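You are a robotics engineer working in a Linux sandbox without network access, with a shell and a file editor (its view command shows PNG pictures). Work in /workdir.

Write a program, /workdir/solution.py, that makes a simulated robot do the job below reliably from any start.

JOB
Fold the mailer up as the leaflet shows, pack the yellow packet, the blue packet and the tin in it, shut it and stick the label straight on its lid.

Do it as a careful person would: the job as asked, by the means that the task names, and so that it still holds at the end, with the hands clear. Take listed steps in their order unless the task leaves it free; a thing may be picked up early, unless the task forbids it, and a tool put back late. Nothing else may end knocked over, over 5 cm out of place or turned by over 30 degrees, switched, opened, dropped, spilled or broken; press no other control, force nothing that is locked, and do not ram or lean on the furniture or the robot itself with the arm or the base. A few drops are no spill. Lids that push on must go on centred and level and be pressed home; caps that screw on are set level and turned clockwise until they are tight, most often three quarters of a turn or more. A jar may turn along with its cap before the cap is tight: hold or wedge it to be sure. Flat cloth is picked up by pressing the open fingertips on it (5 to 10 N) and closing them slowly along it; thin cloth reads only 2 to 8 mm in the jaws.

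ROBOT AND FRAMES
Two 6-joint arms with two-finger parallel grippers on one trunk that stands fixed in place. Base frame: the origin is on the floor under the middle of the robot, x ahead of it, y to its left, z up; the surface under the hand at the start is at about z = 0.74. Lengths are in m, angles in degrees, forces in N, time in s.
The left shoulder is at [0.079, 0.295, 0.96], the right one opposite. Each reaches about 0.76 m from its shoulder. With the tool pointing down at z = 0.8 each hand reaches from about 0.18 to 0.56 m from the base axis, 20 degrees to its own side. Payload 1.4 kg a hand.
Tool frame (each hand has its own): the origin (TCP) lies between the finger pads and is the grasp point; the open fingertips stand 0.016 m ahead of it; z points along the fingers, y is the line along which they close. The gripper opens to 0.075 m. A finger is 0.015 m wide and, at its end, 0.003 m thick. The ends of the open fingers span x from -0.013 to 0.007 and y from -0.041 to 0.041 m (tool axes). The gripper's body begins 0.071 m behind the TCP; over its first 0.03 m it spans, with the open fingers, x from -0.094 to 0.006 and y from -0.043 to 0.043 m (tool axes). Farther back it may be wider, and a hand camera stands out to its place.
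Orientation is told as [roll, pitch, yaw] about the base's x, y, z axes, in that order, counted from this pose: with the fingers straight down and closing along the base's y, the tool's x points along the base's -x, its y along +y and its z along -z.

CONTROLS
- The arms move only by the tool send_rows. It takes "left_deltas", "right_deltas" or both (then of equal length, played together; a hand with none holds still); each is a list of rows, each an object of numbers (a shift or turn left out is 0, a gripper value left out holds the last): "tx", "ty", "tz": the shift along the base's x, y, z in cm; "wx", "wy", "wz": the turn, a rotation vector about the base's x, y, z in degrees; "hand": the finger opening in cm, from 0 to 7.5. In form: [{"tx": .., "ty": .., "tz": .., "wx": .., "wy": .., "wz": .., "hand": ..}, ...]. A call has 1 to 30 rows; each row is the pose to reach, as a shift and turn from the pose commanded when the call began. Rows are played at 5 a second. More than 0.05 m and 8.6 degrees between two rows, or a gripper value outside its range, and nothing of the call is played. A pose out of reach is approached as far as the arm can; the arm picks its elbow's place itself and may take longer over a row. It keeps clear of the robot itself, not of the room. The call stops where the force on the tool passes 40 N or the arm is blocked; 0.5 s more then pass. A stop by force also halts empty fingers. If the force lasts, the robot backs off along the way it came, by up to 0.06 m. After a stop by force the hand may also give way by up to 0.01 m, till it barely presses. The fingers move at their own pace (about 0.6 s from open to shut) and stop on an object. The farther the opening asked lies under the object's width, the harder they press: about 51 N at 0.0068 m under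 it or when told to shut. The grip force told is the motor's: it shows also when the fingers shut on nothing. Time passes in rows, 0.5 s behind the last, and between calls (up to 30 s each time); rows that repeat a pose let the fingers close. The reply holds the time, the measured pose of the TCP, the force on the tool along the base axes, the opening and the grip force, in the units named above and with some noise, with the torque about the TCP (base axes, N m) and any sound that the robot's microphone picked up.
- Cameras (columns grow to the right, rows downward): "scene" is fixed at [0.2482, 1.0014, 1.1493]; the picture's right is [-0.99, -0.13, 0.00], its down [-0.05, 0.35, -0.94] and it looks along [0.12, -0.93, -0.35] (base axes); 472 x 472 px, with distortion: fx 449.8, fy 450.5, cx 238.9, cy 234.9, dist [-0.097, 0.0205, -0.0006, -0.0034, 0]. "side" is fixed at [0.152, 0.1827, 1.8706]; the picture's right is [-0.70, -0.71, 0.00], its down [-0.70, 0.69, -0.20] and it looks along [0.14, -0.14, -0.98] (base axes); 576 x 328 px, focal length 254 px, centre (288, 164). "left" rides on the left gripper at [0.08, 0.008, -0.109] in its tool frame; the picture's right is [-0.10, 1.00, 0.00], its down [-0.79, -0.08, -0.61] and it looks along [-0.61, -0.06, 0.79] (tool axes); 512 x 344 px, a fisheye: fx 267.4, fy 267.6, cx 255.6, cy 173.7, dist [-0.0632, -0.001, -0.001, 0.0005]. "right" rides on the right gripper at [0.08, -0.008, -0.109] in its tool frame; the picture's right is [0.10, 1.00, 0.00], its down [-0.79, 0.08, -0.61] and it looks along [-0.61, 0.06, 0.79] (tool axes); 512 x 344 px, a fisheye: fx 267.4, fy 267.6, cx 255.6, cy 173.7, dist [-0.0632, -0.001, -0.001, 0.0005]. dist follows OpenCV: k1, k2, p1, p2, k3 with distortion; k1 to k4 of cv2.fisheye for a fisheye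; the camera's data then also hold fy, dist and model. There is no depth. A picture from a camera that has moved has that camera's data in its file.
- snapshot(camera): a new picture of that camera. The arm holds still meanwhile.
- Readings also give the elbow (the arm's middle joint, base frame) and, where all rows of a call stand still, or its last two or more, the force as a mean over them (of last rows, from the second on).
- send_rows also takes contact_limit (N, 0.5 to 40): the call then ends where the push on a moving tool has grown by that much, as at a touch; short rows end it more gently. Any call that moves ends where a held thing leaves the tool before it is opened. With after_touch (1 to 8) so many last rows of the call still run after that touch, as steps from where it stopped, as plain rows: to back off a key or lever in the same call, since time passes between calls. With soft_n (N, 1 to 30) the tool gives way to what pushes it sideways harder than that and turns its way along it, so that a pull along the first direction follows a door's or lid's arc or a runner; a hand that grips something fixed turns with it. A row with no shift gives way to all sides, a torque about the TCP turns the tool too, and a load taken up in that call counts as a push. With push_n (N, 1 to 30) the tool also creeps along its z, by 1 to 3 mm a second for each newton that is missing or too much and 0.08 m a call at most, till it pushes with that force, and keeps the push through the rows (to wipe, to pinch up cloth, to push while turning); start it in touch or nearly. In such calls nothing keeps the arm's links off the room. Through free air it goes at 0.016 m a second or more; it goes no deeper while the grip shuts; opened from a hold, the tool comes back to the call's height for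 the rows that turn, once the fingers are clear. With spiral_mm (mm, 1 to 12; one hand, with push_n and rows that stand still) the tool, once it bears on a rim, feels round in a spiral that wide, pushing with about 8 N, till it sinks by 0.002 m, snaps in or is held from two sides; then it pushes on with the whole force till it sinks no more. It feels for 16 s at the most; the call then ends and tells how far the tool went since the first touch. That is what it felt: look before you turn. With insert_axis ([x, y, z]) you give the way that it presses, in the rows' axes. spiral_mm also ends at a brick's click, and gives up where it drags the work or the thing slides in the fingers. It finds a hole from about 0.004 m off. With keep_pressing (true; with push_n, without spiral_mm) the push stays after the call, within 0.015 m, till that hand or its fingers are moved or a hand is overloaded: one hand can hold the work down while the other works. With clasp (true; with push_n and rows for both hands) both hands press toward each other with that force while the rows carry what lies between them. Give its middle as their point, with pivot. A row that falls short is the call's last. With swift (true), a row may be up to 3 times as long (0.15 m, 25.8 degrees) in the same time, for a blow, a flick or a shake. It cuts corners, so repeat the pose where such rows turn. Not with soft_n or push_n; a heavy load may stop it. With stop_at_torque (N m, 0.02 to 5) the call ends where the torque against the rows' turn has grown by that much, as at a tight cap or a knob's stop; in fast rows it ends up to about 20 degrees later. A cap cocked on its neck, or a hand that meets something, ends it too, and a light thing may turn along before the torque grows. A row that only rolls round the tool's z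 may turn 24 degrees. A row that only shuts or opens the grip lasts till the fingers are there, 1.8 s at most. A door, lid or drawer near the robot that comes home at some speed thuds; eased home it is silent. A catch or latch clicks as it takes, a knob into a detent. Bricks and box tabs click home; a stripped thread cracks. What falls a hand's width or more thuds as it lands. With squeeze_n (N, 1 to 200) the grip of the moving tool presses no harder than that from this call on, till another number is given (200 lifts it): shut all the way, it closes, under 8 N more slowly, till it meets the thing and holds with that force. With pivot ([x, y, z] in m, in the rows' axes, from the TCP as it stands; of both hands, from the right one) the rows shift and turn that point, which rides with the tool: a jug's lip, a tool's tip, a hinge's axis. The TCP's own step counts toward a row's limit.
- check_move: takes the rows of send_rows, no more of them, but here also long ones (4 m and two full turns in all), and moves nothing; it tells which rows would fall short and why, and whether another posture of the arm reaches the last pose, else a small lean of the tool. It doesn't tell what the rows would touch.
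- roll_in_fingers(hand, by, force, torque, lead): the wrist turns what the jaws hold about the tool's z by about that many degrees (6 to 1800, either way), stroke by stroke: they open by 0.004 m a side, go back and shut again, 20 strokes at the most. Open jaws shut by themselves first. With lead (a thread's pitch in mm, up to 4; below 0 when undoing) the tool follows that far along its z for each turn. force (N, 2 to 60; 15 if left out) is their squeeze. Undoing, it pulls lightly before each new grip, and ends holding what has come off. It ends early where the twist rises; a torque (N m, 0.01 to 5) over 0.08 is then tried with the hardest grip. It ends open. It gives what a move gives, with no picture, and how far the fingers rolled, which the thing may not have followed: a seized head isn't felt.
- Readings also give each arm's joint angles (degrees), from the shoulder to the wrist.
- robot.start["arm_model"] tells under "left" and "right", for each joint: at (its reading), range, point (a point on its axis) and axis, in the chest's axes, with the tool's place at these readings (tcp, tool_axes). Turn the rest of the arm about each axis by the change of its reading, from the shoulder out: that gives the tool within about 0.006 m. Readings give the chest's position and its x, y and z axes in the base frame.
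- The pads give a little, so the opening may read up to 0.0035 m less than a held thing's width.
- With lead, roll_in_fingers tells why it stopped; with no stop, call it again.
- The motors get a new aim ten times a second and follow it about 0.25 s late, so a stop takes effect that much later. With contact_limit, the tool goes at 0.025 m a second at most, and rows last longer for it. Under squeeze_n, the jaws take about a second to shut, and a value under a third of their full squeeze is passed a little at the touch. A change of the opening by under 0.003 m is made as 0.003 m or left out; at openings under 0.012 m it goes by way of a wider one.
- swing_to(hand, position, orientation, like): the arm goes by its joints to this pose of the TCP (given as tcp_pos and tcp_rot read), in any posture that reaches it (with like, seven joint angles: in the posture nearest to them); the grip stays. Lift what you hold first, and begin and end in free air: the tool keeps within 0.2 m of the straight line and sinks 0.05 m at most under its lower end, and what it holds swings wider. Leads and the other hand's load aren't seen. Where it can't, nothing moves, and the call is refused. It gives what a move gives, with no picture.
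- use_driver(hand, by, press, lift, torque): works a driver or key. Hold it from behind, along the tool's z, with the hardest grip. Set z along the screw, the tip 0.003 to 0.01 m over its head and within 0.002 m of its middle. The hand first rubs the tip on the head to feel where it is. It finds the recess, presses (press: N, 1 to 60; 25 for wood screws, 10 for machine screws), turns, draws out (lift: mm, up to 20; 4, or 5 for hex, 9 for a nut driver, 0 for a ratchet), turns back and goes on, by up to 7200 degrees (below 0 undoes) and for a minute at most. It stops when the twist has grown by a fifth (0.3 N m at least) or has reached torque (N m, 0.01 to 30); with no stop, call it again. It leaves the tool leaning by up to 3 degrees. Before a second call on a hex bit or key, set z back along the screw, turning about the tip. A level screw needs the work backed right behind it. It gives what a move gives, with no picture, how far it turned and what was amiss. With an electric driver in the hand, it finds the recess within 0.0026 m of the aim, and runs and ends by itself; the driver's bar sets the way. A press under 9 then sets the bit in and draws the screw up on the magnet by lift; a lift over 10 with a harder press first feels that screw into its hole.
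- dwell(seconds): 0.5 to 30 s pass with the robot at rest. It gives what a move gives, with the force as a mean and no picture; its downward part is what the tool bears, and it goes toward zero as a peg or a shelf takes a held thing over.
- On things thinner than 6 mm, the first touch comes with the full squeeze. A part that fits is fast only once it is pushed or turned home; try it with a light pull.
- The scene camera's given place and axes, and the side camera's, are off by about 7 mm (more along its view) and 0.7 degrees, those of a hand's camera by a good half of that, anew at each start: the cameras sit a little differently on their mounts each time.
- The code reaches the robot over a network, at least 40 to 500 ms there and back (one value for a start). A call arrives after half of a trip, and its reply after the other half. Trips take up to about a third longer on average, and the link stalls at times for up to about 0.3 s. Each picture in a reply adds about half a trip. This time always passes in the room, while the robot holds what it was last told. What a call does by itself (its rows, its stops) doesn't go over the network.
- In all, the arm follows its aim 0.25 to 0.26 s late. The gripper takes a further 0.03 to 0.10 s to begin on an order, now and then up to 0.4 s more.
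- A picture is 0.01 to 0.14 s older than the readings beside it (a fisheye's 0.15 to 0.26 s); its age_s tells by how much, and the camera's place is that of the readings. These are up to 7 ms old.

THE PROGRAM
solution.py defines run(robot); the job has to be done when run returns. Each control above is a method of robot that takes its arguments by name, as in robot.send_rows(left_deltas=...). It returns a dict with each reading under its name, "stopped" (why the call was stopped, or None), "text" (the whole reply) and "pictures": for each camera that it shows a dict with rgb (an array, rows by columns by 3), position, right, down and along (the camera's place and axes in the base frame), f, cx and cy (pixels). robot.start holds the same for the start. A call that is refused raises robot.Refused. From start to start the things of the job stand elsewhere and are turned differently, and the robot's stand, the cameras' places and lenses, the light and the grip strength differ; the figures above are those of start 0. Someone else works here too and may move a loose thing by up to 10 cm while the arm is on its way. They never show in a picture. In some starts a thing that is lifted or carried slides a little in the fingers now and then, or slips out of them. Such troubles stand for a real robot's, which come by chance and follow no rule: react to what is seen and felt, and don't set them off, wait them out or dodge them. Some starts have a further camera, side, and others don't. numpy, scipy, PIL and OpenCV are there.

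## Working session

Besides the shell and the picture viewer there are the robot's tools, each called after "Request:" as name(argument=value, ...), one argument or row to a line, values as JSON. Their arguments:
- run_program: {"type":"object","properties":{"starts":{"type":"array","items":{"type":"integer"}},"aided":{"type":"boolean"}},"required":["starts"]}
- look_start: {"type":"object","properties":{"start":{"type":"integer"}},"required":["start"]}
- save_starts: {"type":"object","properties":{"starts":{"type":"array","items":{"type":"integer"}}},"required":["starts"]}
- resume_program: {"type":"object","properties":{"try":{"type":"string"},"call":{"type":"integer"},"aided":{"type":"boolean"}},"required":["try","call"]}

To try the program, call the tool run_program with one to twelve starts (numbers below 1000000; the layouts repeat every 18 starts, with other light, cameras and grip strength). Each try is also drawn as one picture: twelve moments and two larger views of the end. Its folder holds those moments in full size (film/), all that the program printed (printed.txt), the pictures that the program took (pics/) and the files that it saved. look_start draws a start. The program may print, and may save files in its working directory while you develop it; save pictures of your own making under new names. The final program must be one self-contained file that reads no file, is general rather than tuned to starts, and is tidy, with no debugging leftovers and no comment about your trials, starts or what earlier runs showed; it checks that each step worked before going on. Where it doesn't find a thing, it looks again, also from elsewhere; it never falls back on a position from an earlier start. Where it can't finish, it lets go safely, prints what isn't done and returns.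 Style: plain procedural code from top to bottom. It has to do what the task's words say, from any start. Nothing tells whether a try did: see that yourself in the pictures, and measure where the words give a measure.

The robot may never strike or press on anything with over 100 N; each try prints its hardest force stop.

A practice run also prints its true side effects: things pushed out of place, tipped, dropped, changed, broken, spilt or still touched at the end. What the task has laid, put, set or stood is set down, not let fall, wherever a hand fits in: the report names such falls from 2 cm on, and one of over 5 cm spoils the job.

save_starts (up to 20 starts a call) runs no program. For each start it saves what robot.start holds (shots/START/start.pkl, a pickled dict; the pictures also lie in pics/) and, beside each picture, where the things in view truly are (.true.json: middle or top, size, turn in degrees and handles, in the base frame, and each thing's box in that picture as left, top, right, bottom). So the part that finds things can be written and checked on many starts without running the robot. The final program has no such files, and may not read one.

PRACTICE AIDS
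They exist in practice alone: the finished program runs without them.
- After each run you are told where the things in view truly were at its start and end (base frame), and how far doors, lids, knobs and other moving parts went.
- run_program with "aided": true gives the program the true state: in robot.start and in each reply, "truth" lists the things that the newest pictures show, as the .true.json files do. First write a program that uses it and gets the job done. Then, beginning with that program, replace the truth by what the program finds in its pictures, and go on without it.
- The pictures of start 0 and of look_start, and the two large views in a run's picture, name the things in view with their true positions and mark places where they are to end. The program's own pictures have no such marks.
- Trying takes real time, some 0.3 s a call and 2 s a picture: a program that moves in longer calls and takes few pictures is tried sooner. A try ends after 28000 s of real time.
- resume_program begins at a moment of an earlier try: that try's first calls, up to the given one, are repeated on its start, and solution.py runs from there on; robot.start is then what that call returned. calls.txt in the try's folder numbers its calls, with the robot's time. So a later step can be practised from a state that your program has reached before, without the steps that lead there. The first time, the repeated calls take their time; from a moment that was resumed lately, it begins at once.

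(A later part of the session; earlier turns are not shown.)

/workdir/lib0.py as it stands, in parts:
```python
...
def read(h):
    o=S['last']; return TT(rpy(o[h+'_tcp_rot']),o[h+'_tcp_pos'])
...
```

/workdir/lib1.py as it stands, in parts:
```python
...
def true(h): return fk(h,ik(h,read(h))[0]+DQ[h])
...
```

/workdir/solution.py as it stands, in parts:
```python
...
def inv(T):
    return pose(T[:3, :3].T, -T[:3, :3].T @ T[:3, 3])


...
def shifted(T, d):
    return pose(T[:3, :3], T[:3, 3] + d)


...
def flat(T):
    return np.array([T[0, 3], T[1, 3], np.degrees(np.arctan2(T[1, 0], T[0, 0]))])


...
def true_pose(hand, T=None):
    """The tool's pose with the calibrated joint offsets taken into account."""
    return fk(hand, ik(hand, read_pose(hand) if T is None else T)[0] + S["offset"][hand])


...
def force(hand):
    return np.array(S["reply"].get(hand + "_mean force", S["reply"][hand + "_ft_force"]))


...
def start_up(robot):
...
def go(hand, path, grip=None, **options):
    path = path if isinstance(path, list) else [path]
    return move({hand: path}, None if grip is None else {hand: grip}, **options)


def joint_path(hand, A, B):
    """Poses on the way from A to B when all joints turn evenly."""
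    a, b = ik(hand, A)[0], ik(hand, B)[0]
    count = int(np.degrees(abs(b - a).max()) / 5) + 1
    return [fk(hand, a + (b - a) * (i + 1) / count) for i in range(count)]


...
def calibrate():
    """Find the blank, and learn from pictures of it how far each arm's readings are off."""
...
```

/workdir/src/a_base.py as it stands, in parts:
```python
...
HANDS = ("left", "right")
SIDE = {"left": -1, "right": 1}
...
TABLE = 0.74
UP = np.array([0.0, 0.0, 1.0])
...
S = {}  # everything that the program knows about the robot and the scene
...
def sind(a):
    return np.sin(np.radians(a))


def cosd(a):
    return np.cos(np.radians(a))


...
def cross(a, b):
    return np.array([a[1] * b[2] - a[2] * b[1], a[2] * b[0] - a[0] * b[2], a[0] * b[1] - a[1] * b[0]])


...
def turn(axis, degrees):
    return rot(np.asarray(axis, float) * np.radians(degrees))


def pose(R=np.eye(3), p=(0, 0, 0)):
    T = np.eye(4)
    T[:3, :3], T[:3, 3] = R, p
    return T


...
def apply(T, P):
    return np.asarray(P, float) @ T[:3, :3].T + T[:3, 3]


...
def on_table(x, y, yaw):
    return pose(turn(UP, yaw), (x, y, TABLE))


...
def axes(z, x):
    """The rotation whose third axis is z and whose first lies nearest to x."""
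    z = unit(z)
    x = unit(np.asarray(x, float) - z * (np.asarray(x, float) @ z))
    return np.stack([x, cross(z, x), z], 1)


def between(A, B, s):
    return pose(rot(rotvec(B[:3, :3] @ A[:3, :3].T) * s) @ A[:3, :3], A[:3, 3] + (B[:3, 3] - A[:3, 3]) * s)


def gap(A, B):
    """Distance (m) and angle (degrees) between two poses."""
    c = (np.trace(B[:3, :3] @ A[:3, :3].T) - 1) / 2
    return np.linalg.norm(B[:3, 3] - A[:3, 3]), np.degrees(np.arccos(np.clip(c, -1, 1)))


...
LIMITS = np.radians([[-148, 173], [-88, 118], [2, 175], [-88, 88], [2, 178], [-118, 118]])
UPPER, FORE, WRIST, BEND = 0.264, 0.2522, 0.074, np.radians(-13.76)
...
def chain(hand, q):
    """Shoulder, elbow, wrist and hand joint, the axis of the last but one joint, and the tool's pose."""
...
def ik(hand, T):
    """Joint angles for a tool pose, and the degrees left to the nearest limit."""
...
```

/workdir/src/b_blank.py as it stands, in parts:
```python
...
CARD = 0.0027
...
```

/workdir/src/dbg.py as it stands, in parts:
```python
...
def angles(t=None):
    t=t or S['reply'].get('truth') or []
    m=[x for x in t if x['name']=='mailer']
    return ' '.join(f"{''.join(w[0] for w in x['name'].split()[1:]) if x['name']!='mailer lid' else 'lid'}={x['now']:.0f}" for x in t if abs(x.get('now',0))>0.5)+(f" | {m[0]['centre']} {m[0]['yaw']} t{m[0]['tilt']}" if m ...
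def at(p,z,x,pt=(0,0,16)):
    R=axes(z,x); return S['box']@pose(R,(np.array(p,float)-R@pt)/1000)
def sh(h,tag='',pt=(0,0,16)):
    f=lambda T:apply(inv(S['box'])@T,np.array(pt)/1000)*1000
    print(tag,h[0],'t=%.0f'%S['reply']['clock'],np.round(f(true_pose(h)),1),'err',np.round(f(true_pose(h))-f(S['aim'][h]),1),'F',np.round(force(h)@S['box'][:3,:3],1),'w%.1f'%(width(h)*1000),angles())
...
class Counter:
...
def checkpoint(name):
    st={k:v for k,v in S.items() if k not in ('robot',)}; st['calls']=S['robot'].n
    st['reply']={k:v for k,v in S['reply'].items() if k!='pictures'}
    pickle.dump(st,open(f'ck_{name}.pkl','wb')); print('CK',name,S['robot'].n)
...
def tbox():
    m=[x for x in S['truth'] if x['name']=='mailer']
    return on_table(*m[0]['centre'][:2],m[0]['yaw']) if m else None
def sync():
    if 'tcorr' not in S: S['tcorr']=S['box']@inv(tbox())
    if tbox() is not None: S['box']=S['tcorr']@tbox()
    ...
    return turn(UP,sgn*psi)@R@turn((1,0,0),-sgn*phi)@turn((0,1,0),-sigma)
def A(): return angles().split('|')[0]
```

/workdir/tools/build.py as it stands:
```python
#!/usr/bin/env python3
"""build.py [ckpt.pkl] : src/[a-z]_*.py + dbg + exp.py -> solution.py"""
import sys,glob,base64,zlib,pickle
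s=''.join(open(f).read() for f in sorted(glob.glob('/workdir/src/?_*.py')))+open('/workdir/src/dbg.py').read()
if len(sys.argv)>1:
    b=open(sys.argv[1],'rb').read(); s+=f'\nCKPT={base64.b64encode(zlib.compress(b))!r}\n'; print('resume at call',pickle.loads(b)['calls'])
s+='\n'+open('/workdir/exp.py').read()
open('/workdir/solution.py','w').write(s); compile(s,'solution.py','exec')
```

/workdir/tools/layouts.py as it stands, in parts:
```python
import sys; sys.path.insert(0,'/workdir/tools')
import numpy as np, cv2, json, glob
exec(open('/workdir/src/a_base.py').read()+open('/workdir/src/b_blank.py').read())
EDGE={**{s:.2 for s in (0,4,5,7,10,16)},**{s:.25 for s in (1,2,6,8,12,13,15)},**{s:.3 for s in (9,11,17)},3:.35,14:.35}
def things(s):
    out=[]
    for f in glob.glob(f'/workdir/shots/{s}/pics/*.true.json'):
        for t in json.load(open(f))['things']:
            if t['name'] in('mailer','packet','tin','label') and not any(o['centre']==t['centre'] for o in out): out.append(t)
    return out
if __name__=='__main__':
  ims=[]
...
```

View /workdir/tmp/a.png

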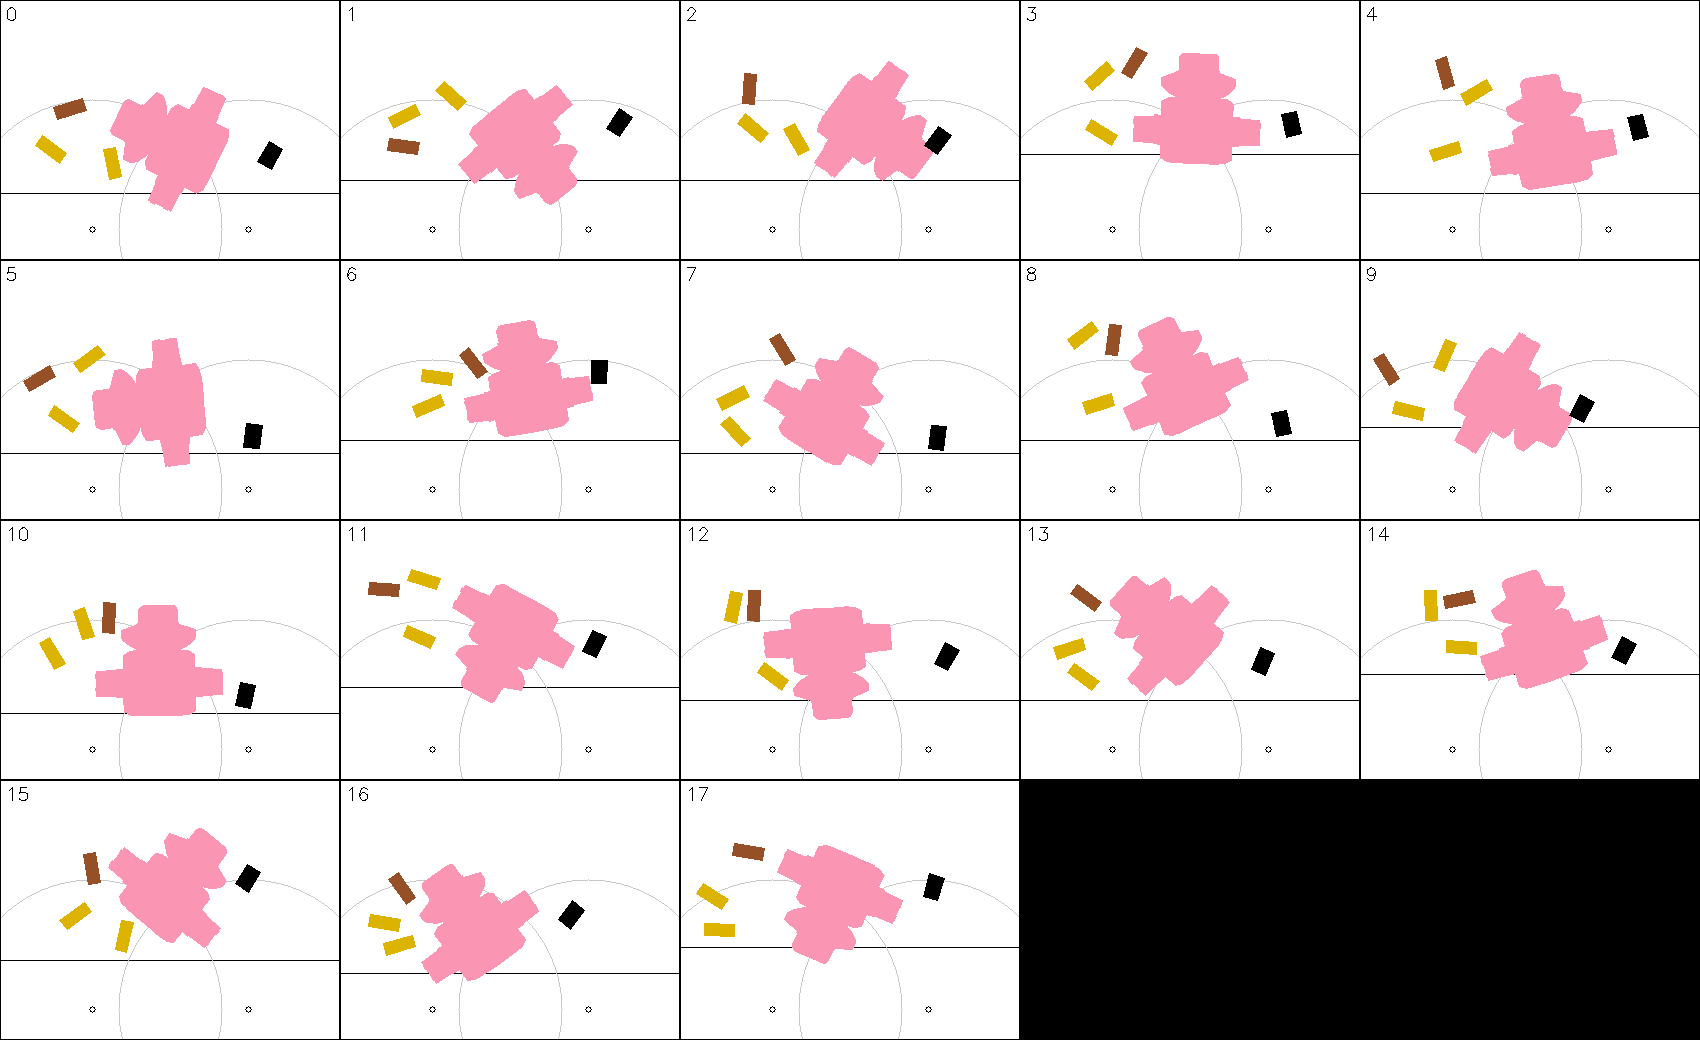

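Request:
resume_program(
  try="023_start15",
  call=90,
  aided=true,
)

```text
start 15: the program ran to its end; ended at 355 s after 5 calls; force stops 0; side effects: none; picture: runs/024_start15/film.png
truly, at the start (base frame, m): mailer middle [0.491, 0.023, 0.741], turned -130.0 degrees; packet middle [0.343, 0.178, 0.748], turned 168.0 degrees; mailer inside top [0.494, 0.021, 0.743], turned -130.0 degrees; packet middle [0.421, 0.365, 0.748], turned 127.0 degrees; tin middle [0.603, 0.302, 0.748], turned 10.0 degrees; label middle [0.566, -0.298, 0.815], turned -123.0 degrees; mailer front wall middle [0.422, 0.081, 0.741], turned to 0.0 degrees (shut 90.0, open 0.0); mailer left front ear middle [0.494, 0.166, 0.741], turned to -0.0 degrees (shut 90.0, open 0.0); mailer right front ear middle [0.351, -0.005, 0.741], turned to -0.0 degrees (shut 90.0, open 0.0); mailer right inner wall middle [0.359, -0.135, 0.741], turned to 0.0 degrees (shut 90.0, open 0.0); mailer right wall top middle [0.384, -0.105, 0.741], turned to 0.0 degrees (shut 90.0, open 0.0); mailer right outer wall middle [0.41, -0.075, 0.741], turned to -0.0 degrees (shut 90.0, open 0.0); mailer left outer wall middle [0.573, 0.121, 0.741], turned to -0.0 degrees (shut 90.0, open 0.0); mailer left wall top middle [0.598, 0.152, 0.741], turned to 0.0 degrees (shut 90.0, open 0.0); mailer left inner wall middle [0.623, 0.182, 0.741], turned to 0.0 degrees (shut 90.0, open 0.0); mailer right back ear middle [0.488, -0.119, 0.741], turned to 0.0 degrees (shut 90.0, open 0.0)
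truly, at the end (base frame, m): mailer middle [0.495, 0.025, 0.742], turned -129.0 degrees; packet middle [0.343, 0.178, 0.748], turned 168.0 degrees; mailer inside top [0.498, 0.022, 0.743], turned -129.0 degrees; packet middle [0.421, 0.365, 0.748], turned 127.0 degrees; tin middle [0.603, 0.302, 0.748], turned 10.0 degrees; label middle [0.566, -0.298, 0.815], turned -123.0 degrees; mailer right inner wall middle [0.435, -0.049, 0.856], turned to 1.5 degrees (shut 90.0, open 0.0); mailer right wall top middle [0.431, -0.054, 0.817], turned to 16.9 degrees (shut 90.0, open 0.0); mailer front wall middle [0.426, 0.082, 0.742], turned to -0.0 degrees (shut 90.0, open 0.0); mailer right outer wall middle [0.434, -0.05, 0.778], turned to 81.3 degrees (shut 90.0, open 0.0); mailer right front ear middle [0.356, -0.005, 0.742], turned to 0.0 degrees (shut 90.0, open 0.0); mailer left front ear middle [0.497, 0.167, 0.742], turned to 0.1 degrees (shut 90.0, open 0.0); mailer right back ear middle [0.493, -0.118, 0.742], turned to 0.0 degrees (shut 90.0, open 0.0); mailer right lid wing middle [0.566, -0.171, 0.742], turned to 0.0 degrees (shut 90.0, open 0.0); mailer back wall middle [0.565, -0.033, 0.741], turned to 0.0 degrees (shut 90.0, open 0.0); mailer left outer wall middle [0.576, 0.123, 0.742], turned to 0.0 degrees (shut 90.0, open 0.0)
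truly, parts that move: mailer front wall turns from 90 (shut) to 0 (open) degrees: 0 at the start, 0 to 0.6 on the way, -0 at the end; mailer left front ear turns from 90 (shut) to 0 (open) degrees: -0 at the start, -0 to 0.1 on the way, 0.1 at the end; mailer right front ear turns from 90 (shut) to 0 (open) degrees: -0 at the start, -0 to -0 on the way, 0 at the end; mailer right inner wall turns from 90 (shut) to 0 (open) degrees: 0 at the start, 0 to 13 on the way, 1.5 at the end; mailer right wall top turns from 90 (shut) to 0 (open) degrees: 0 at the start, 0 to 36 on the way, 16.9 at the end; mailer right outer wall turns from 90 (shut) to 0 (open) degrees: -0 at the start, -0 to 141.3 on the way, 81.3 at the end; mailer left outer wall turns from 90 (shut) to 0 (open) degrees: -0 at the start, -0 to -0 on the way, 0 at the end; mailer left wall top turns from 90 (shut) to 0 (open) degrees: 0 at the start, 0 to 0 on the way, -0 at the end
rwt=21 riw=3 row=123 
row=123 rwt=21 riw=3 
riw=2 rwt=17 row=81 
riw=2 rwt=17 row=81 
riw=2 rwt=17 row=81
```

```bash
cd /workdir
cat > src/c_model.py <<'E'


# ---------------------------------------------------------------- the mailer's panels

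def both_ways(half):
    return half + [(-x, y) for x, y in half[::-1]]


def mailer_panels():
    """name: (parent, hinge's distance from the middle, way out from the hinge, outline), in mm on the flat blank."""
    panels = {
        "base": (None, 0, (0, 0), both_ways([(90.7, -54), (90.7, 54)])),
        "front": ("base", 54, (0, -1), both_ways([(10, -126), (87.3, -126), (87.3, -54)])),
        "back": ("base", 54, (0, 1), both_ways([(87.3, 54), (87.3, 127)])),
        "lid": ("back", 127, (0, 1), both_ways([(79.3, 127), (79.3, 231.6)])),
        "tuck": ("lid", 231.6, (0, 1), both_ways([(75, 231.6), (75, 278), (72, 287), (65, 294.5), (55, 297.5)]))}
    ear = [(87.3, 56), (137.5, 56), (137.5, 108), (113, 123), (87.3, 124)]
    sided = {
        "front ear": ("front", 87.3, [(x, -y) for x, y in ear[::-1]]),
        "back ear": ("back", 87.3, ear),
        "wing": ("lid", 79.3, [(79.3, 128), (95, 133), (110, 141), (125, 153), (138, 166), (143.5, 175), (143.5, 202), (79.3, 224)]),
        "outer": ("base", 90.7, [(90.7, -55.5), (164, -55.5), (164, 55.5), (90.7, 55.5)]),
        "top": ("outer", 164, [(164, -52), (170.5, -51), (170.5, 51), (164, 52)]),
        "inner": ("top", 170.5, [(170.5, -51), (241.5, -48), (241.5, -37), (244, -36), (244, -19), (241.5, -18), (241.5, 18),
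                                 (244, 19), (244, 36), (241.5, 37), (241.5, 48), (170.5, 51)])}
    for hand, sg in SIDE.items():
        for name, (parent, hinge, outline) in sided.items():
            parent = parent if parent in panels else f"{hand} {parent}"
            panels[f"{hand} {name}"] = (parent, hinge, (sg, 0), [(sg * x, y) for x, y in outline[::sg]])
    return panels


PANELS = mailer_panels()


def folded(angles):
    """For each panel, the pose that takes it from the flat blank to where these hinge angles put it."""
    frames = {None: np.eye(4)}
    for name, (parent, hinge, out, _) in PANELS.items():
        R = turn((out[1], -out[0], 0), angles.get(name, 0))
        point = np.array([out[0] * hinge / 1000, out[1] * hinge / 1000, CARD / 2])
        frames[name] = frames[parent] @ pose(R, point - R @ point)
    return frames
E
cat > tools/design.py <<'E'
"""offline clearance model. from design import *"""
import glob,sys,numpy as np
exec(''.join(open(f).read() for f in sorted(glob.glob('/workdir/src/?_*.py'))))
from scipy.spatial import ConvexHull
np.set_printoptions(precision=1,suppress=True,linewidth=200)
S.update(offset={h:np.zeros(6) for h in HANDS})
LEV=[(16,-7,2),(0,-20,5),(-15,-33,9),(-35,-50,17),(-55,-90,22),(-62,-90,22)]  # z, xmin, thickness
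def _hull(V):
    V=np.array(V,float); H=ConvexHull(V); E=np.unique(np.round(H.equations,6),axis=0)
    pts=[]
    for tri in H.simplices:
        a,b,c=V[tri]; n=int(max(np.linalg.norm(b-a),np.linalg.norm(c-a),np.linalg.norm(c-b))/14)+1
        pts+=[a+(b-a)*i/n+(c-a)*j/n for i in range(n+1) for j in range(n+1-i)]
    pts=np.array(pts); _,i=np.unique(np.round(pts/9),axis=0,return_index=True)
    return V,E,np.r_[V,pts[i]]
def _box(x,y,z): return [(a,b,c) for a in x for b in y for c in z]
FING={s:[_hull([(x,s*y,z) for z,x0,t in pr for x in (x0,6) for y in (0,t)]) for pr in (LEV[0:3],LEV[2:4],LEV[3:6])] for s in (1,-1)}
BODY=[_hull(_box((-94,6),(-43,43),(-62,-90))),_hull([(-44+30*np.cos(a),30*np.sin(a),z) for a in np.arange(8)*np.pi/4 for z in (-88,-190)]),
      _hull(_box((-20,70),(-14,14),(-110,-126))),_hull(_box((66,100),(-24,24),(-100,-132)))]
def parts(w): return [(V,E,P,np.array([0,s*w/2,0])) for s in (1,-1) for V,E,P in FING[s]]+[(V,E,P,np.zeros(3)) for V,E,P in BODY]
def sdf(T,w,P,skip=0):
    """mm distance of base points P (m) from gripper at T, opening w mm; skip=1 leaves out the last 31 mm of the fingers, 2 the last 51"""
    Q=(P-T[:3,3])@T[:3,:3]*1000; d=np.full(len(Q),999.)
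    for i,(V,E,_,o) in enumerate(parts(w)):
        if i<6 and i%3<skip: continue
        d=np.minimum(d,((Q-o)@E[:,:3].T+E[:,3]).max(1))
    return d
_pc={}
def gpoints(T,w,verts=False):
    k=(round(w),verts)
    if k not in _pc: _pc[k]=np.vstack([(V if verts else P)+o for V,E,P,o in parts(w)])/1000
    return apply(T,_pc[k])
def links(h,T):
    p=chain(h,ik(h,T)[0])[0]; return [(p[0],p[1],.042),(p[1],p[2],.038),(p[2],p[3],.038)]
def capd(L,P):
    d=np.full(len(P),999.)
    for a,b,r in L:
        t=np.clip((P-a)@(b-a)/((b-a)@(b-a)),0,1); d=np.minimum(d,(np.linalg.norm(P-a-t[:,None]*(b-a),axis=1)-r)*1000)
    return d
def _samples(poly):
    poly=np.array(poly,np.float32); P=[*poly]+[a+(b-a)*s for a,b in zip(poly,np.roll(poly,-1,0)) for s in np.arange(0,1,5/np.linalg.norm(b-a))]
    lo,hi=poly.min(0),poly.max(0)
    P+=[(x,y) for x in np.arange(lo[0]+6,hi[0],12) for y in np.arange(lo[1]+6,hi[1],12) if cv2.pointPolygonTest(poly,(float(x),float(y)),False)>0]
    return np.c_[np.array(P)/1000,np.full(len(P),CARD/2)]
SAMP={n:_samples(p[3]) for n,p in PANELS.items()}
def check(box,angles,hands,touch={},extra=None):
    """hands: {h:(T,w mm)}; touch: {h:{panel: skip level}} -> dict of clearances (mm) and joint margins (deg)"""
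    F=folded(angles); out={}
    PP={n:apply(box@F[n],SAMP[n]) for n in PANELS}; allp=np.vstack(list(PP.values())); idx=np.cumsum([0]+[len(v) for v in PP.values()])
    L={h:links(h,T) for h,(T,w) in hands.items()}
    for h,(T,w) in hands.items():
        d=np.minimum(sdf(T,w,allp),capd(L[h][1:],allp))-1.35; best=(999,'')
        for i,n in enumerate(PP):
            m=d[idx[i]:idx[i+1]].min(); k=touch.get(h,{}).get(n,0)
            if k: m=99 if k>2 else sdf(T,w,PP[n],k).min()-1.35+(4 if k==1 else 0)
            if m<best[0]: best=(m,n)
        out[h[0]+' card']=best
        V=gpoints(T,w,True); far=((V-T[:3,3])@T[:3,2])<-0.03
        out[h[0]+' table']=(min((V[far,2].min()-TABLE)*1000,min((min(a[2],b[2])-r-TABLE)*1000 for a,b,r in L[h][1:])),'')
        P=np.vstack([V]+[[b] for a,b,r in L[h][1:]]); r=np.r_[np.zeros(len(V)),.04,.04]
        e=np.c_[P[:,0]-.145,abs(P[:,1])-.45,abs(P[:,2]-.865)-.03]; out[h[0]+' plate']=((np.linalg.norm(np.maximum(e,0),axis=1)+np.minimum(e.max(1),0)-r).min()*1000,'')
        q,m=ik(h,T); out[h[0]+' joint']=(m,'q%d'%(np.minimum(q-LIMITS[:,0],LIMITS[:,1]-q).argmin()+1) if q[2]+BEND-.3>np.radians(m)+1e-6 else 'far')
        if extra is not None: out[h[0]+' extra']=(min(sdf(T,w,extra).min(),capd(L[h][1:],extra).min()),'')
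    if len(hands)==2:
        (a,(Ta,wa)),(b,(Tb,wb))=hands.items(); Pa,Pb=gpoints(Ta,wa),gpoints(Tb,wb)
        C=np.vstack([np.linspace(p,q,8) for p,q,r in L[b]])
        out['hands']=(min(sdf(Ta,wa,Pb).min(),capd(L[a],Pb).min(),capd(L[b],Pa).min(),capd(L[a],C).min()-40),'')
    return out
WANT={'card':10,'table':12,'plate':35,'joint':14,'hands':35,'extra':20}
def worst(states):
    W={}
    for i,s in enumerate(states):
        for k,(v,n) in check(*s).items():
            if k not in W or v<W[k][0]: W[k]=(v,n,i)
    return W
def cost(states,want=WANT):
    c=0
    for s in states:
        for k,(v,n) in check(*s).items():
            w=want[k.split()[-1]]; c+=max(0,1-v/w)**2+0.01*np.exp(-np.clip(v/w,0,9))
    return c
def report(states): print('  '.join(f'{k}={v:.0f}{"("+n+")" if n else ""}@{i}' for k,(v,n,i) in worst(states).items() if v<60))
def optimise(f,x0,sig,iters=30,pop=24,seed=0,extra=lambda x:0,want=WANT):
    rng=np.random.default_rng(seed); m=np.array(x0,float); C=np.diag(np.array(sig,float)**2); best=(cost(f(m),want)+extra(m),m)
    for _ in range(iters):
        X=rng.multivariate_normal(m,C,pop); c=np.array([cost(f(x),want)+extra(x) for x in X]); o=c.argsort()[:pop//4]
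        if c[o[0]]<best[0]: best=(c[o[0]],X[o[0]])
        D=X[o]-m; C=.75*C+.25*D.T@D/len(D); m=X[o].mean(0)
    print('cost %.2f'%best[0],np.round(best[1]).astype(int).tolist()); report(f(best[1])); return best[1]
def draw(states,name='/workdir/tmp/a.png',eye=(1,0.0,0.75),size=330,k=520,cols=4):
    ims=[]; R=axes(-np.array(eye,float),cross(-np.array(eye,float),UP)*1.0)
    for box,angles,hands,*_ in states:
        F=folded(angles); c=box[:3,3]+[0,0,.08]; polys=[]
        for n,p in PANELS.items(): polys.append((apply(box@F[n],np.c_[np.array(p[3])/1000,np.zeros(len(p[3]))]),(190,160,250),0))
        for h,(T,w) in hands.items():
            for V,E,P,o in parts(w): polys.append((apply(T,(V+o)/1000),(200,120,60) if h=='left' else (60,170,60),1))
            for a,b,r in links(h,T)[1:]: polys.append((np.vstack([p+r*np.array([np.cos(t)*R[:,0]+np.sin(t)*R[:,1] for t in np.arange(8)*np.pi/4]) for p in (a,b)]),(210,210,210),1))
        im=np.full((size,size,3),255,np.uint8)
        for P,col,hull in sorted(polys,key=lambda p:-(p[0].mean(0)@R[:,2])+(0 if p[0][:,2].max()>TABLE+.005 else -9)):
            px=(((P-c)@R)[:,:2]*k+size/2).astype(np.int32); px=cv2.convexHull(px) if hull else px
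            cv2.fillPoly(im,[px],col); cv2.polylines(im,[px],True,(0,0,0))
        ims.append(im)
    ims+=[ims[0]*0]*(-len(ims)%cols); cv2.imwrite(name,np.vstack([np.hstack(ims[i:i+cols]) for i in range(0,len(ims),cols)]))
E
python3 - <<'E'
import sys; sys.path.insert(0,'tools')
from layouts import *
for s in range(18):
    out=[]
    for f in glob.glob(f'/workdir/shots/{s}/pics/*.true.json'):
        for t in json.load(open(f))['things']:
            if t['name']=='label feeder': out=[t['centre'],t['yaw']]
    T=things(s); print(s,EDGE[s],[(t['name'][0],*t['centre'][:2],t['yaw']) for t in T if t['name'] in('mailer','label') or s==5],out)
E
```

```text
0 0.2 [('m', 0.37, -0.064, -26.0), ('l', 0.346, -0.384, -119.0)] []
1 0.25 [('m', 0.428, -0.019, 129.0), ('l', 0.472, -0.419, -124.0)] []
2 0.25 [('m', 0.485, -0.043, 144.0), ('l', 0.405, -0.336, -126.0)] [[0.436, -0.358, 0.777], -126.0]
3 0.35 [('m', 0.441, -0.024, -92.0), ('l', 0.467, -0.389, -78.0)] []
4 0.2 [('m', 0.357, -0.085, -80.0), ('l', 0.454, -0.413, -76.0)] []
5 0.2 [('m', 0.397, -0.002, 6.0), ('p', 0.563, 0.312, 127.0), ('p', 0.331, 0.41, 55.0), ('t', 0.487, 0.504, 121.0), ('l', 0.266, -0.317, -97.0)] [[0.304, -0.322, 0.777], -97.0]
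6 0.25 [('m', 0.408, -0.07, -80.0), ('l', 0.513, -0.341, -91.0)] []
7 0.2 [('m', 0.32, 0.102, -121.0), ('l', 0.261, -0.335, -97.0)] []
8 0.25 [('m', 0.429, 0.017, -66.0), ('l', 0.315, -0.349, -78.0)] [[0.352, -0.341, 0.777], -78.0]
9 0.3 [('m', 0.433, 0.127, 149.0), ('l', 0.372, -0.199, -118.0)] [[0.406, -0.217, 0.777], -118.0]
10 0.2 [('m', 0.318, 0.043, -89.0), ('l', 0.268, -0.288, -102.0)] []
11 0.3 [('m', 0.533, -0.013, 61.0), ('l', 0.467, -0.322, -115.0)] [[0.502, -0.339, 0.777], -115.0]
12 0.25 [('m', 0.479, 0.087, 94.0), ('l', 0.418, -0.37, -119.0)] []
13 0.25 [('m', 0.481, 0.046, -42.0), ('l', 0.399, -0.279, -112.0)] [[0.435, -0.293, 0.777], -112.0]
14 0.35 [('m', 0.451, -0.053, -71.0), ('l', 0.442, -0.36, -119.0)] [[0.475, -0.378, 0.777], -119.0]
15 0.25 [('m', 0.491, 0.023, -130.0), ('l', 0.566, -0.298, -123.0)] []
16 0.2 [('m', 0.341, 0.116, -55.0), ('l', 0.425, -0.234, -127.0)] []
17 0.3 [('m', 0.535, 0.04, 66.0), ('l', 0.532, -0.321, -107.0)] []
```

View /workdir/start0/pics/000_scene.png

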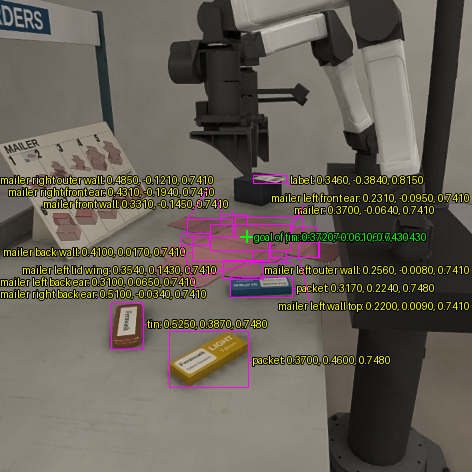

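```bash
cd /workdir; python3 - <<'E'
s=open('src/a_base.py').read()
s=s.replace('''def between(A, B, s):''','''def lean(heading, tilt, roll=0):
    """A tool that points down, tilted toward the heading; unrolled, its camera is on the underside."""
    return turn(UP, heading) @ turn((0, 1, 0), -tilt) @ np.diag([-1.0, 1, -1]) @ turn(UP, roll)


def tool(point, R, tip=(0, 0, 16)):
    """The pose with rotation R that has a point of the tool at the given point (both in mm)."""
    return pose(R, (np.asarray(point, float) - R @ tip) / 1000)


def between(A, B, s):''')
open('src/a_base.py','w').write(s)
E
cat >> tools/design.py <<'E'
LAB={0:(0.346,-0.384,-119),2:(0.405,-0.336,-126),5:(0.266,-0.317,-97),9:(0.372,-0.199,-118),10:(0.268,-0.288,-102),11:(.467,-.322,-115),13:(0.399,-0.279,-112),15:(.566,-.298,-123),16:(0.425,-0.234,-127),17:(.532,-.321,-107)}
def feeder(s):
    T=on_table(*LAB[s]); return apply(T,np.array([(x,y,.077) for x in np.linspace(-.06,.06,7) for y in np.linspace(-.021,.097,7)]+[(x,-.045,.077) for x in (-.03,0,.03)]+[(-.06,y,z) for y in np.linspace(-.021,.097,7) for z in (.01,.04)]))
FEED=np.vstack([feeder(s) for s in (9,10,13,15,16)])
def spatula(heading,psi,phi,sigma,sgn):
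    fwd=np.array([cosd(heading),sind(heading),0]); R=axes(-UP,sgn*cross(fwd,-UP))
    return turn(UP,sgn*psi)@R@turn((1,0,0),-sgn*phi)@turn((0,1,0),-sigma)
def grasp(angles,panel,x,y,heading,roll): return folded(angles)[panel]@tool((x,y,1.35),lean(heading,90,roll),(0,0,0))
E
cat > tmp/d1.py <<'E'
import sys; sys.path.insert(0,'/workdir/tools')
from design import *
def mk(sgn,rs,boxes):
  def f(x):
    yaw,X,hh,ht,hr,px,ph,pt=x; out=[]
    for xc,yc in boxes:
        B=on_table(xc,yc,yaw); H=(B@tool((X,-30,3),lean(hh,ht,rs+hr)),0)
        tipL=(-7,-20*sgn,16); ht_={'right':{'base':1,'front':1}}
        for o,z in (((12,15,-4),0),((12,15,30),20),((0,50,30),20)):
            out.append((B,{'back':z/4.2},{'left':(B@tool((px,298,z),spatula(-90,*o,sgn),tipL),40),'right':H},{**ht_,'left':{'tuck':3}},FEED))
        for a in (40,80,115):
            out.append((B,{'back':a,'lid':5},{'left':(B@tool((px,54+225*cosd(a+3),225*sind(a+3)),spatula(-90,0,55,0,sgn),(0,-20*sgn,16)),40),'right':H},{**ht_,'left':{'tuck':3}},FEED))
        for a,r in ((115,160),(115,65),(141,65)):
            out.append((B,{'back':a},{'left':(B@tool((px,54+r*cosd(a),r*sind(a)),lean(ph,pt,90*sgn)),0),'right':H},{**ht_,'left':{'back':1,'lid':1}},FEED))
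    return out
  return f
for sgn in (1,-1): print(sgn,spatula(-90,0,55,0,sgn)-lean(-90,55,90*sgn) if 0 else gap(pose(spatula(-90,0,55,0,sgn)),pose(lean(-90,55,90*sgn)))[1])
boxes=((.36,.1),(.45,.1))
for sgn in (1,-1):
  for rs in (90,-90):
    print(sgn,rs,end=' '); report(mk(sgn,rs,boxes)([0,0,90,50,0,0,-90,45]))
E
time python3 tmp/d1.py
```

```text
1 0.0
-1 0.0
1 90 l card=12(tuck)@6  l table=31@2  l joint=-56(q6)@13  r card=3(tuck)@17  r table=20@0  r joint=45(q5)@9  r extra=44@0  hands=41@8
1 -90 l card=12(tuck)@6  l table=31@2  l joint=-56(q6)@13  r card=5(tuck)@17  r table=20@0  r joint=-16(q6)@9  r extra=45@9  hands=41@8
-1 90 l card=12(tuck)@6  l table=31@2  l plate=47@1  l joint=-9(q4)@12  r card=3(tuck)@17  r table=20@0  r joint=45(q5)@9  r extra=44@0  hands=41@8
-1 -90 l card=12(tuck)@6  l table=31@2  l plate=47@1  l joint=-9(q4)@12  r card=5(tuck)@17  r table=20@0  r joint=-16(q6)@9  r extra=45@9  hands=41@8
real	0m1.204s
user	0m1.152s
sys	0m0.109s
```

```bash
cd /workdir; cat >> tmp/d1.py <<'E'
print()
for yc in (.04,.09):
 for sgn in (1,-1):
  print(yc,sgn,end=' '); optimise(mk(sgn,90,((.37,yc),(.45,yc))),[20,0,80,52,0,0,-80,45],[10,8,15,4,15,8,15,8],iters=12,pop=16,extra=lambda x:((x[1]-x[5])/25)**2+(max(0,x[3]-52)/5)**2)
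E
time python3 tmp/d1.py | tail -12
```

```text
1 -90 l card=12(tuck)@6  l table=31@2  l joint=-56(q6)@13  r card=5(tuck)@17  r table=20@0  r joint=-16(q6)@9  r extra=45@9  hands=41@8
-1 90 l card=12(tuck)@6  l table=31@2  l plate=47@1  l joint=-9(q4)@12  r card=3(tuck)@17  r table=20@0  r joint=45(q5)@9  r extra=44@0  hands=41@8
-1 -90 l card=12(tuck)@6  l table=31@2  l plate=47@1  l joint=-9(q4)@12  r card=5(tuck)@17  r table=20@0  r joint=-16(q6)@9  r extra=45@9  hands=41@8

0.04 1 cost 48.32 [55, 2, 33, 57, -21, -21, -73, 46]
l card=6(tuck)@15  l table=31@2  l plate=-46@2  l joint=-29(q6)@11  r card=-6(left wing)@17  r table=10@0  r joint=38(q5)@9  r extra=10@9  hands=30@8
0.04 -1 cost 2.65 [4, -4, 58, 53, -20, -4, -81, 47]
l card=10(tuck)@6  l table=31@2  l plate=33@1  l joint=15(q4)@12  r card=2(tuck)@17  r table=16@0  r joint=40(q3)@0  r extra=15@0  hands=37@8
0.09 1 cost 55.43 [66, -13, 34, 53, -16, 7, -96, 37]
l card=9(tuck)@6  l table=31@2  l plate=-46@2  l joint=-45(q6)@11  r card=-8(lid)@8  r table=16@0  r joint=22(far)@9  r extra=31@9  hands=41@8
0.09 -1 cost 1.60 [5, 9, 67, 53, -7, -7, -81, 67]
l card=13(tuck)@6  l table=31@2  l plate=21@2  l joint=7(q4)@12  r card=6(lid)@8  r table=15@0  r joint=54(q4)@0  r extra=23@0  hands=44@8
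real	1m33.052s
user	1m33.036s
sys	0m0.040s
```

```bash
cd /workdir
cat > tmp/d1.py <<'E'
import sys; sys.path.insert(0,'/workdir/tools')
from design import *
def front(sgn,rs,boxes):
  def f(x):
    yaw,X,hh,ht,hr,ph,pt=x; out=[]
    for xc,yc,fs in boxes:
        FE=feeder(fs); B=on_table(xc,yc,yaw); H=lambda Y:(B@tool((X,Y,3),lean(hh,ht,rs+hr)),0)
        tc={'left':{'base':1,'back':1,'lid':1},'right':{'front':3}}
        for o,z in (((12,15,-4),0),((12,15,30),20),((0,50,30),20)):
            out.append((B,{},{'right':(B@tool((X,-127,z),spatula(90,*o,sgn),(-7,-20*sgn,16)),40),'left':H(90)},tc,FE))
        for a in (30,90,141):
            out.append((B,{'front':a},{'right':(B@tool((X,-54-52*cosd(a),52*sind(a)),lean(ph,pt,90*sgn),(0,-20*sgn,16)),40),'left':H(14)},tc,FE))
    return out
  return f
def back(sgn,rs,boxes):
  def f(x):
    yaw,X,hY,hh,ht,hr,ph,pt,fh,ft,fr=x; out=[]
    for xc,yc,fs in boxes:
        FE=feeder(fs);B=on_table(xc,yc,yaw); H=(B@tool((X,hY,3),lean(hh,ht,rs+hr)),0); Fe=(B@tool((X,-58,3),lean(fh,ft,rs+fr)),0)
        tipL=(-7,-20*sgn,16); ht_={'right':{'base':1}}
        for o,z in (((12,15,-4),0),((12,15,30),20),((0,50,30),20)):
            out.append((B,{'front':80,'back':z/4.2},{'left':(B@tool((X,298,z),spatula(-90,*o,sgn),tipL),40),'right':H},{**ht_,'left':{'tuck':3}},FE))
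        for a in (30,105):
            out.append((B,{'front':80,'back':a,'lid':7},{'left':(B@tool((X,54+225*cosd(a+5),225*sind(a+5)),lean(ph,pt,90*sgn),(0,-20*sgn,16)),40),'right':H},{**ht_,'left':{'tuck':3}},FE))
        for a,r in ((62,55),(141,55)):
            out.append((B,{'front':80,'back':a},{'left':(B@tool((X,54+r*cosd(a),r*sind(a)),lean(ph,pt+(10 if a<70 else -10),90*sgn)),0),'right':Fe},{'right':{'base':1,'front':1},'left':{'back':1}},FE))
    return out
  return f
if __name__=='__main__':
  boxes=((.37,.06,10),(.44,.08,13),(.44,.16,9))
  for sgn in (1,-1):
    for rs in (90,-90): print(sgn,rs,end=' '); report(front(sgn,rs,boxes)([0,-30,-70,35,0,85,52]))
  boxes=((.37,.06,10),(.44,.08,13))
  print(); optimise(back(-1,90,boxes),[5,0,0,60,20,0,-75,55,80,50,0],[5,10,5,20,5,20,10,3,10,3,10],iters=14,pop=16,extra=lambda x:(max(0,x[9]-54)/3)**2+(max(0,x[7]-56)/3)**2+(max(0,x[2]-5)/10)**2)
E
time python3 tmp/d1.py
```

```text
1 90 r card=24(base)@5  r table=31@2  r plate=27@1  r joint=19(far)@12  r extra=42@8  l card=7(front)@11  l table=35@0  l joint=-46(q6)@12  hands=14@11
1 -90 r card=24(base)@5  r table=31@2  r plate=27@1  r joint=19(far)@12  r extra=42@8  l card=17(front)@11  l table=35@0  l joint=38(q3)@0  hands=17@11
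-1 90 r card=21(left front ear)@3  r table=31@2  r joint=-56(q6)@14  r extra=40@2  l card=7(front)@11  l table=35@0  l joint=-46(q6)@12  hands=13@11
-1 -90 r card=21(left front ear)@3  r table=31@2  r joint=-56(q6)@14  r extra=40@2  l card=17(front)@11  l table=35@0  l joint=38(q3)@0  hands=17@11

cost 12.44 [1, 1, 9, 42, 28, -44, -90, 46, 61, 44, 6]
l card=-1(lid)@5  l table=31@2  l plate=52@1  l joint=8(q4)@10  r card=-1(left wing)@6  r table=22@5  r joint=44(q3)@5  hands=3@4
real	0m20.653s
user	0m20.468s
sys	0m0.140s
```

```bash
cd /workdir; python3 - <<'E'
s=open('src/dbg.py').read()
a=s.index('def at(p,z,x'); b=s.index('def sh(')
s=s[:a]+s[b:]
a=s.index('def spatula'); b=s.index('def A():')
s=s[:a]+s[b:]
s=s.replace("def sh(h,tag='',pt=(0,0,16)):\n","def sh(h,tag=''):\n    pt=S['tip'][h]*1000\n")
open('src/dbg.py','w').write(s)
E
cat > src/d_fold.py <<'E'


# ---------------------------------------------------------------- fingertip work in the mailer's frame (mm)

TIP = np.array([0, 0, 16.0])


def at(point, R, tip=TIP):
    return S["box"] @ tool(point, R, tip)


def pushing(x, y, z):
    return S["box"][:3, :3] @ np.array([x, y, z], float)


def use_tip(hand, tip=TIP):
    S["tip"][hand] = np.array(tip) / 1000


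def tip_place(hand):
    return apply(inv(S["box"]) @ true_pose(hand), S["tip"][hand]) * 1000


def travel(hand, T, grip=None, **options):
    return go(hand, joint_path(hand, S["aim"][hand], T), grip, **options)


def press(hand, x, y, R, load, z=4.0):
    """Set the shut fingertips down from above and press with the given force."""
    use_tip(hand)
    go(hand, at((x, y, z + 7), R), 0, step=0.02, rest=0)
    return go(hand, [at((x, y, z), R), (at((x, y, z), R), pushing(*load))], step=0.003)


def let_up(hand, height=20):
    T = S["aim"][hand]
    return go(hand, [T, shifted(T, UP * height / 1000)], step=0.02, rest=0)


def spatula(heading, yaw, tilt, side_tilt, sg):
    """A tool whose rear finger faces the heading: yawed, tilted back and tilted sideways."""
    return lean(heading + sg * yaw, tilt, 90 * sg) @ turn((0, 1, 0), -side_tilt)


def scoop(hand, x, y, heading, sg):
    """Get the rear finger under a flat edge: lift it by friction on one corner, then swing the other corner under."""
    corner = np.array([-7, -20 * sg, 16.0])
    ahead = np.array([cosd(heading), sind(heading), 0])
    use_tip(hand, corner)

    def place(forward, z, *angles):
        return at(np.array([x, y, z]) + ahead * forward, spatula(heading, *angles, sg), corner)

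    def load(forward, down):
        return pushing(*(ahead * forward - UP * down))

    go(hand, place(-6, 8, 12, 15, -4), 0.04, step=0.02, rest=0)
    go(hand, [place(-6, 0.5, 12, 15, -4), (place(-6, 0.5, 12, 15, -4), load(0, 2))], step=0.003)
    sh(hand, "landed")  #DBG
    go(hand, [(place(0, 0.5, 12, 15, -4), load(3.5, 1.2))], step=0.003)
    sh(hand, "pushed")  #DBG
    go(hand, [(place(0, 0.5, 12, 15, -4), load(3.5, 0)), (place(1, 24, 12, 15, -4), load(3.5, -0.5))], step=0.004)
    sh(hand, "lifted")  #DBG
    go(hand, [(place(1, 24, 12, 15, 30), load(3.5, -0.5)), (place(1, 24, 0, 50, 30), load(3, -0.5))], twist=5)
    sh(hand, "swung")  #DBG
    go(hand, [place(8, 24, 0, 50, 30), place(22, 26, 0, 52, 0)], step=0.008, twist=5)
    sh(hand, "under")  #DBG
E
cat > exp.py <<'E'
def run(robot):
    start_up(Counter(robot))
    calibrate()
    print(flat(S['box']),flat(tbox()))
    sync(); checkpoint('cal')
E
python3 tools/build.py; grep -n "def \|psi\|12,15" runs/021_start15/solution.py | tail -12; tail -22 runs/021_start15/solution.py | cut -c1-260; cat runs/021_start15/printed.txt
```

```text
566:def FB(*f): return S['box'][:3,:3]@np.array(f,float)
567:def tip(h): return apply(inv(S['box'])@true_pose(h),S['tip'][h])*1000
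568:def tbox():
571:def sync():
574:def ang(n): return [x['now'] for x in S['truth'] if x['name']=='mailer '+n]
575:def fest(h):
579:def both(paths,grips=None,**o): return move({h:joint_path(h,S['aim'][h],T) for h,T in paths.items()},grips,**o)
583:def spatula(fwd,psi,phi,sigma,sgn):
586:    return turn(UP,sgn*psi)@R@turn((1,0,0),-sgn*phi)@turn((0,1,0),-sigma)
587:def run(robot):
593:    def P(x,z,o):
595:    O=[(12,15,-4),(12,15,30),(0,50,30)]
    return turn(UP,sgn*psi)@R@turn((1,0,0),-sgn*phi)@turn((0,1,0),-sigma)
def run(robot):
    restore(robot); robot=S['robot']
    D=[0,sind(20),-cosd(20)]; X=[0,-1,0]
    H=lambda z:at([30,0,z],D,X)
    N=3.5; sgn=1
    pt=np.array((-7,-20*sgn,16.)); S['tip']['right']=pt/1000
    def P(x,z,o):
        R=spatula((-1,0,0),*o,sgn); return S['box']@pose(R,(np.array([x,0,z])-R@pt)/1000)
    O=[(12,15,-4),(12,15,30),(0,50,30)]
    for o in O: R=spatula((-1,0,0),*o,sgn); print(o,'a-b',np.round(R@[13,0,0],1),'z',R[:,2],'n',R[:,1]*sgn)
    both({'left':H(80),'right':P(248,80,O[0])},{'left':0,'right':0.04})
    move({'left':[H(10)],'right':[P(248,10,O[0])]},step=0.015)
    move({'left':[H(3),(H(3),FB(0,0,-10))],'right':[P(246,0,O[0]),(P(246,0,O[0]),FB(0,0,-1))]},step=0.003); sh('right',pt=pt)
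    z0=tip('right')[2]
    go('right',[(P(241,z0,O[0]),FB(-2,0,-1.5))],step=0.003)
    x0=tip('right')[0]
    go('right',[(P(x0,z0,O[0]),FB(-N,0,-1.5))],step=0.003); sh('right',pt=pt)
    for z,o in ((0,O[0]),(20,O[0]),(20,O[1]),(20,O[2])):
        go('right',[(P(x0-z*z/300,z0+z,o),FB(-N,0,0))],step=0.005); sh('right',pt=pt)
    go('right',[P(x0-15,z0+20,O[2])],step=0.005); sh('right',pt=pt)
    look('right'); checkpoint('u')
(12, 15, -4) a-b [  2.9 -12.6   0.9] z [-0.238  -0.1219 -0.9636] n [-0.9448 -0.2008  0.2588]
(12, 15, 30) a-b [  0.7 -11.4  -6.3] z [-0.3232  0.4425 -0.8365] n [-0.9448 -0.2008  0.2588]
(0, 50, 30) a-b [ -5.  -11.3  -4.2] z [-0.6634  0.5    -0.5567] n [-0.6428  0.      0.766 ]
 r t=126 [248.   -1.5  -1.6] err [ 2.  -1.5 -1.6] F [ 0.5 -0.2  2.2] w40.0  | [0.491, 0.023, 0.741] -130.0 t0
 r t=128 [242.4   0.2  -1.5] err [-0.4  0.2  0.1] F [ 2.7 -0.4  0.5] w40.3  | [0.491, 0.023, 0.741] -130.0 t0
 r t=130 [241.8   0.1  -1.2] err [-0.9  0.1  0.4] F [ 3.7 -0.3 -0.4] w40.3  | [0.491, 0.023, 0.741] -130.0 t0
 r t=132 [240.4   0.1  18.5] err [-1.   0.1  0. ] F [ 4.   0.3 -1.1] w40.3 riw=4 rwt=4 row=4 | [0.491, 0.023, 0.741] -130.0 t0
 r t=134 [239.8  -0.1  19.1] err [-1.6 -0.1  0.7] F [ 2.3  0.5 -0.9] w40.3 riw=4 rwt=4 row=3 | [0.491, 0.023, 0.741] -130.0 t0
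 r t=136 [236.   -0.6  23.4] err [-5.4 -0.6  5. ] F [ 1.4 -0.1  0.8] w40.0 riw=4 rwt=5 row=6 | [0.491, 0.023, 0.741] -130.0 t0
 r t=138 [232.2   1.3  15.7] err [ 4.4  1.3 -2.8] F [ 1.5  0.3 -0.5] w40.0 riw=4 rwt=4 row=5 | [0.491, 0.023, 0.741] -130.0 t0
CK u 53
```

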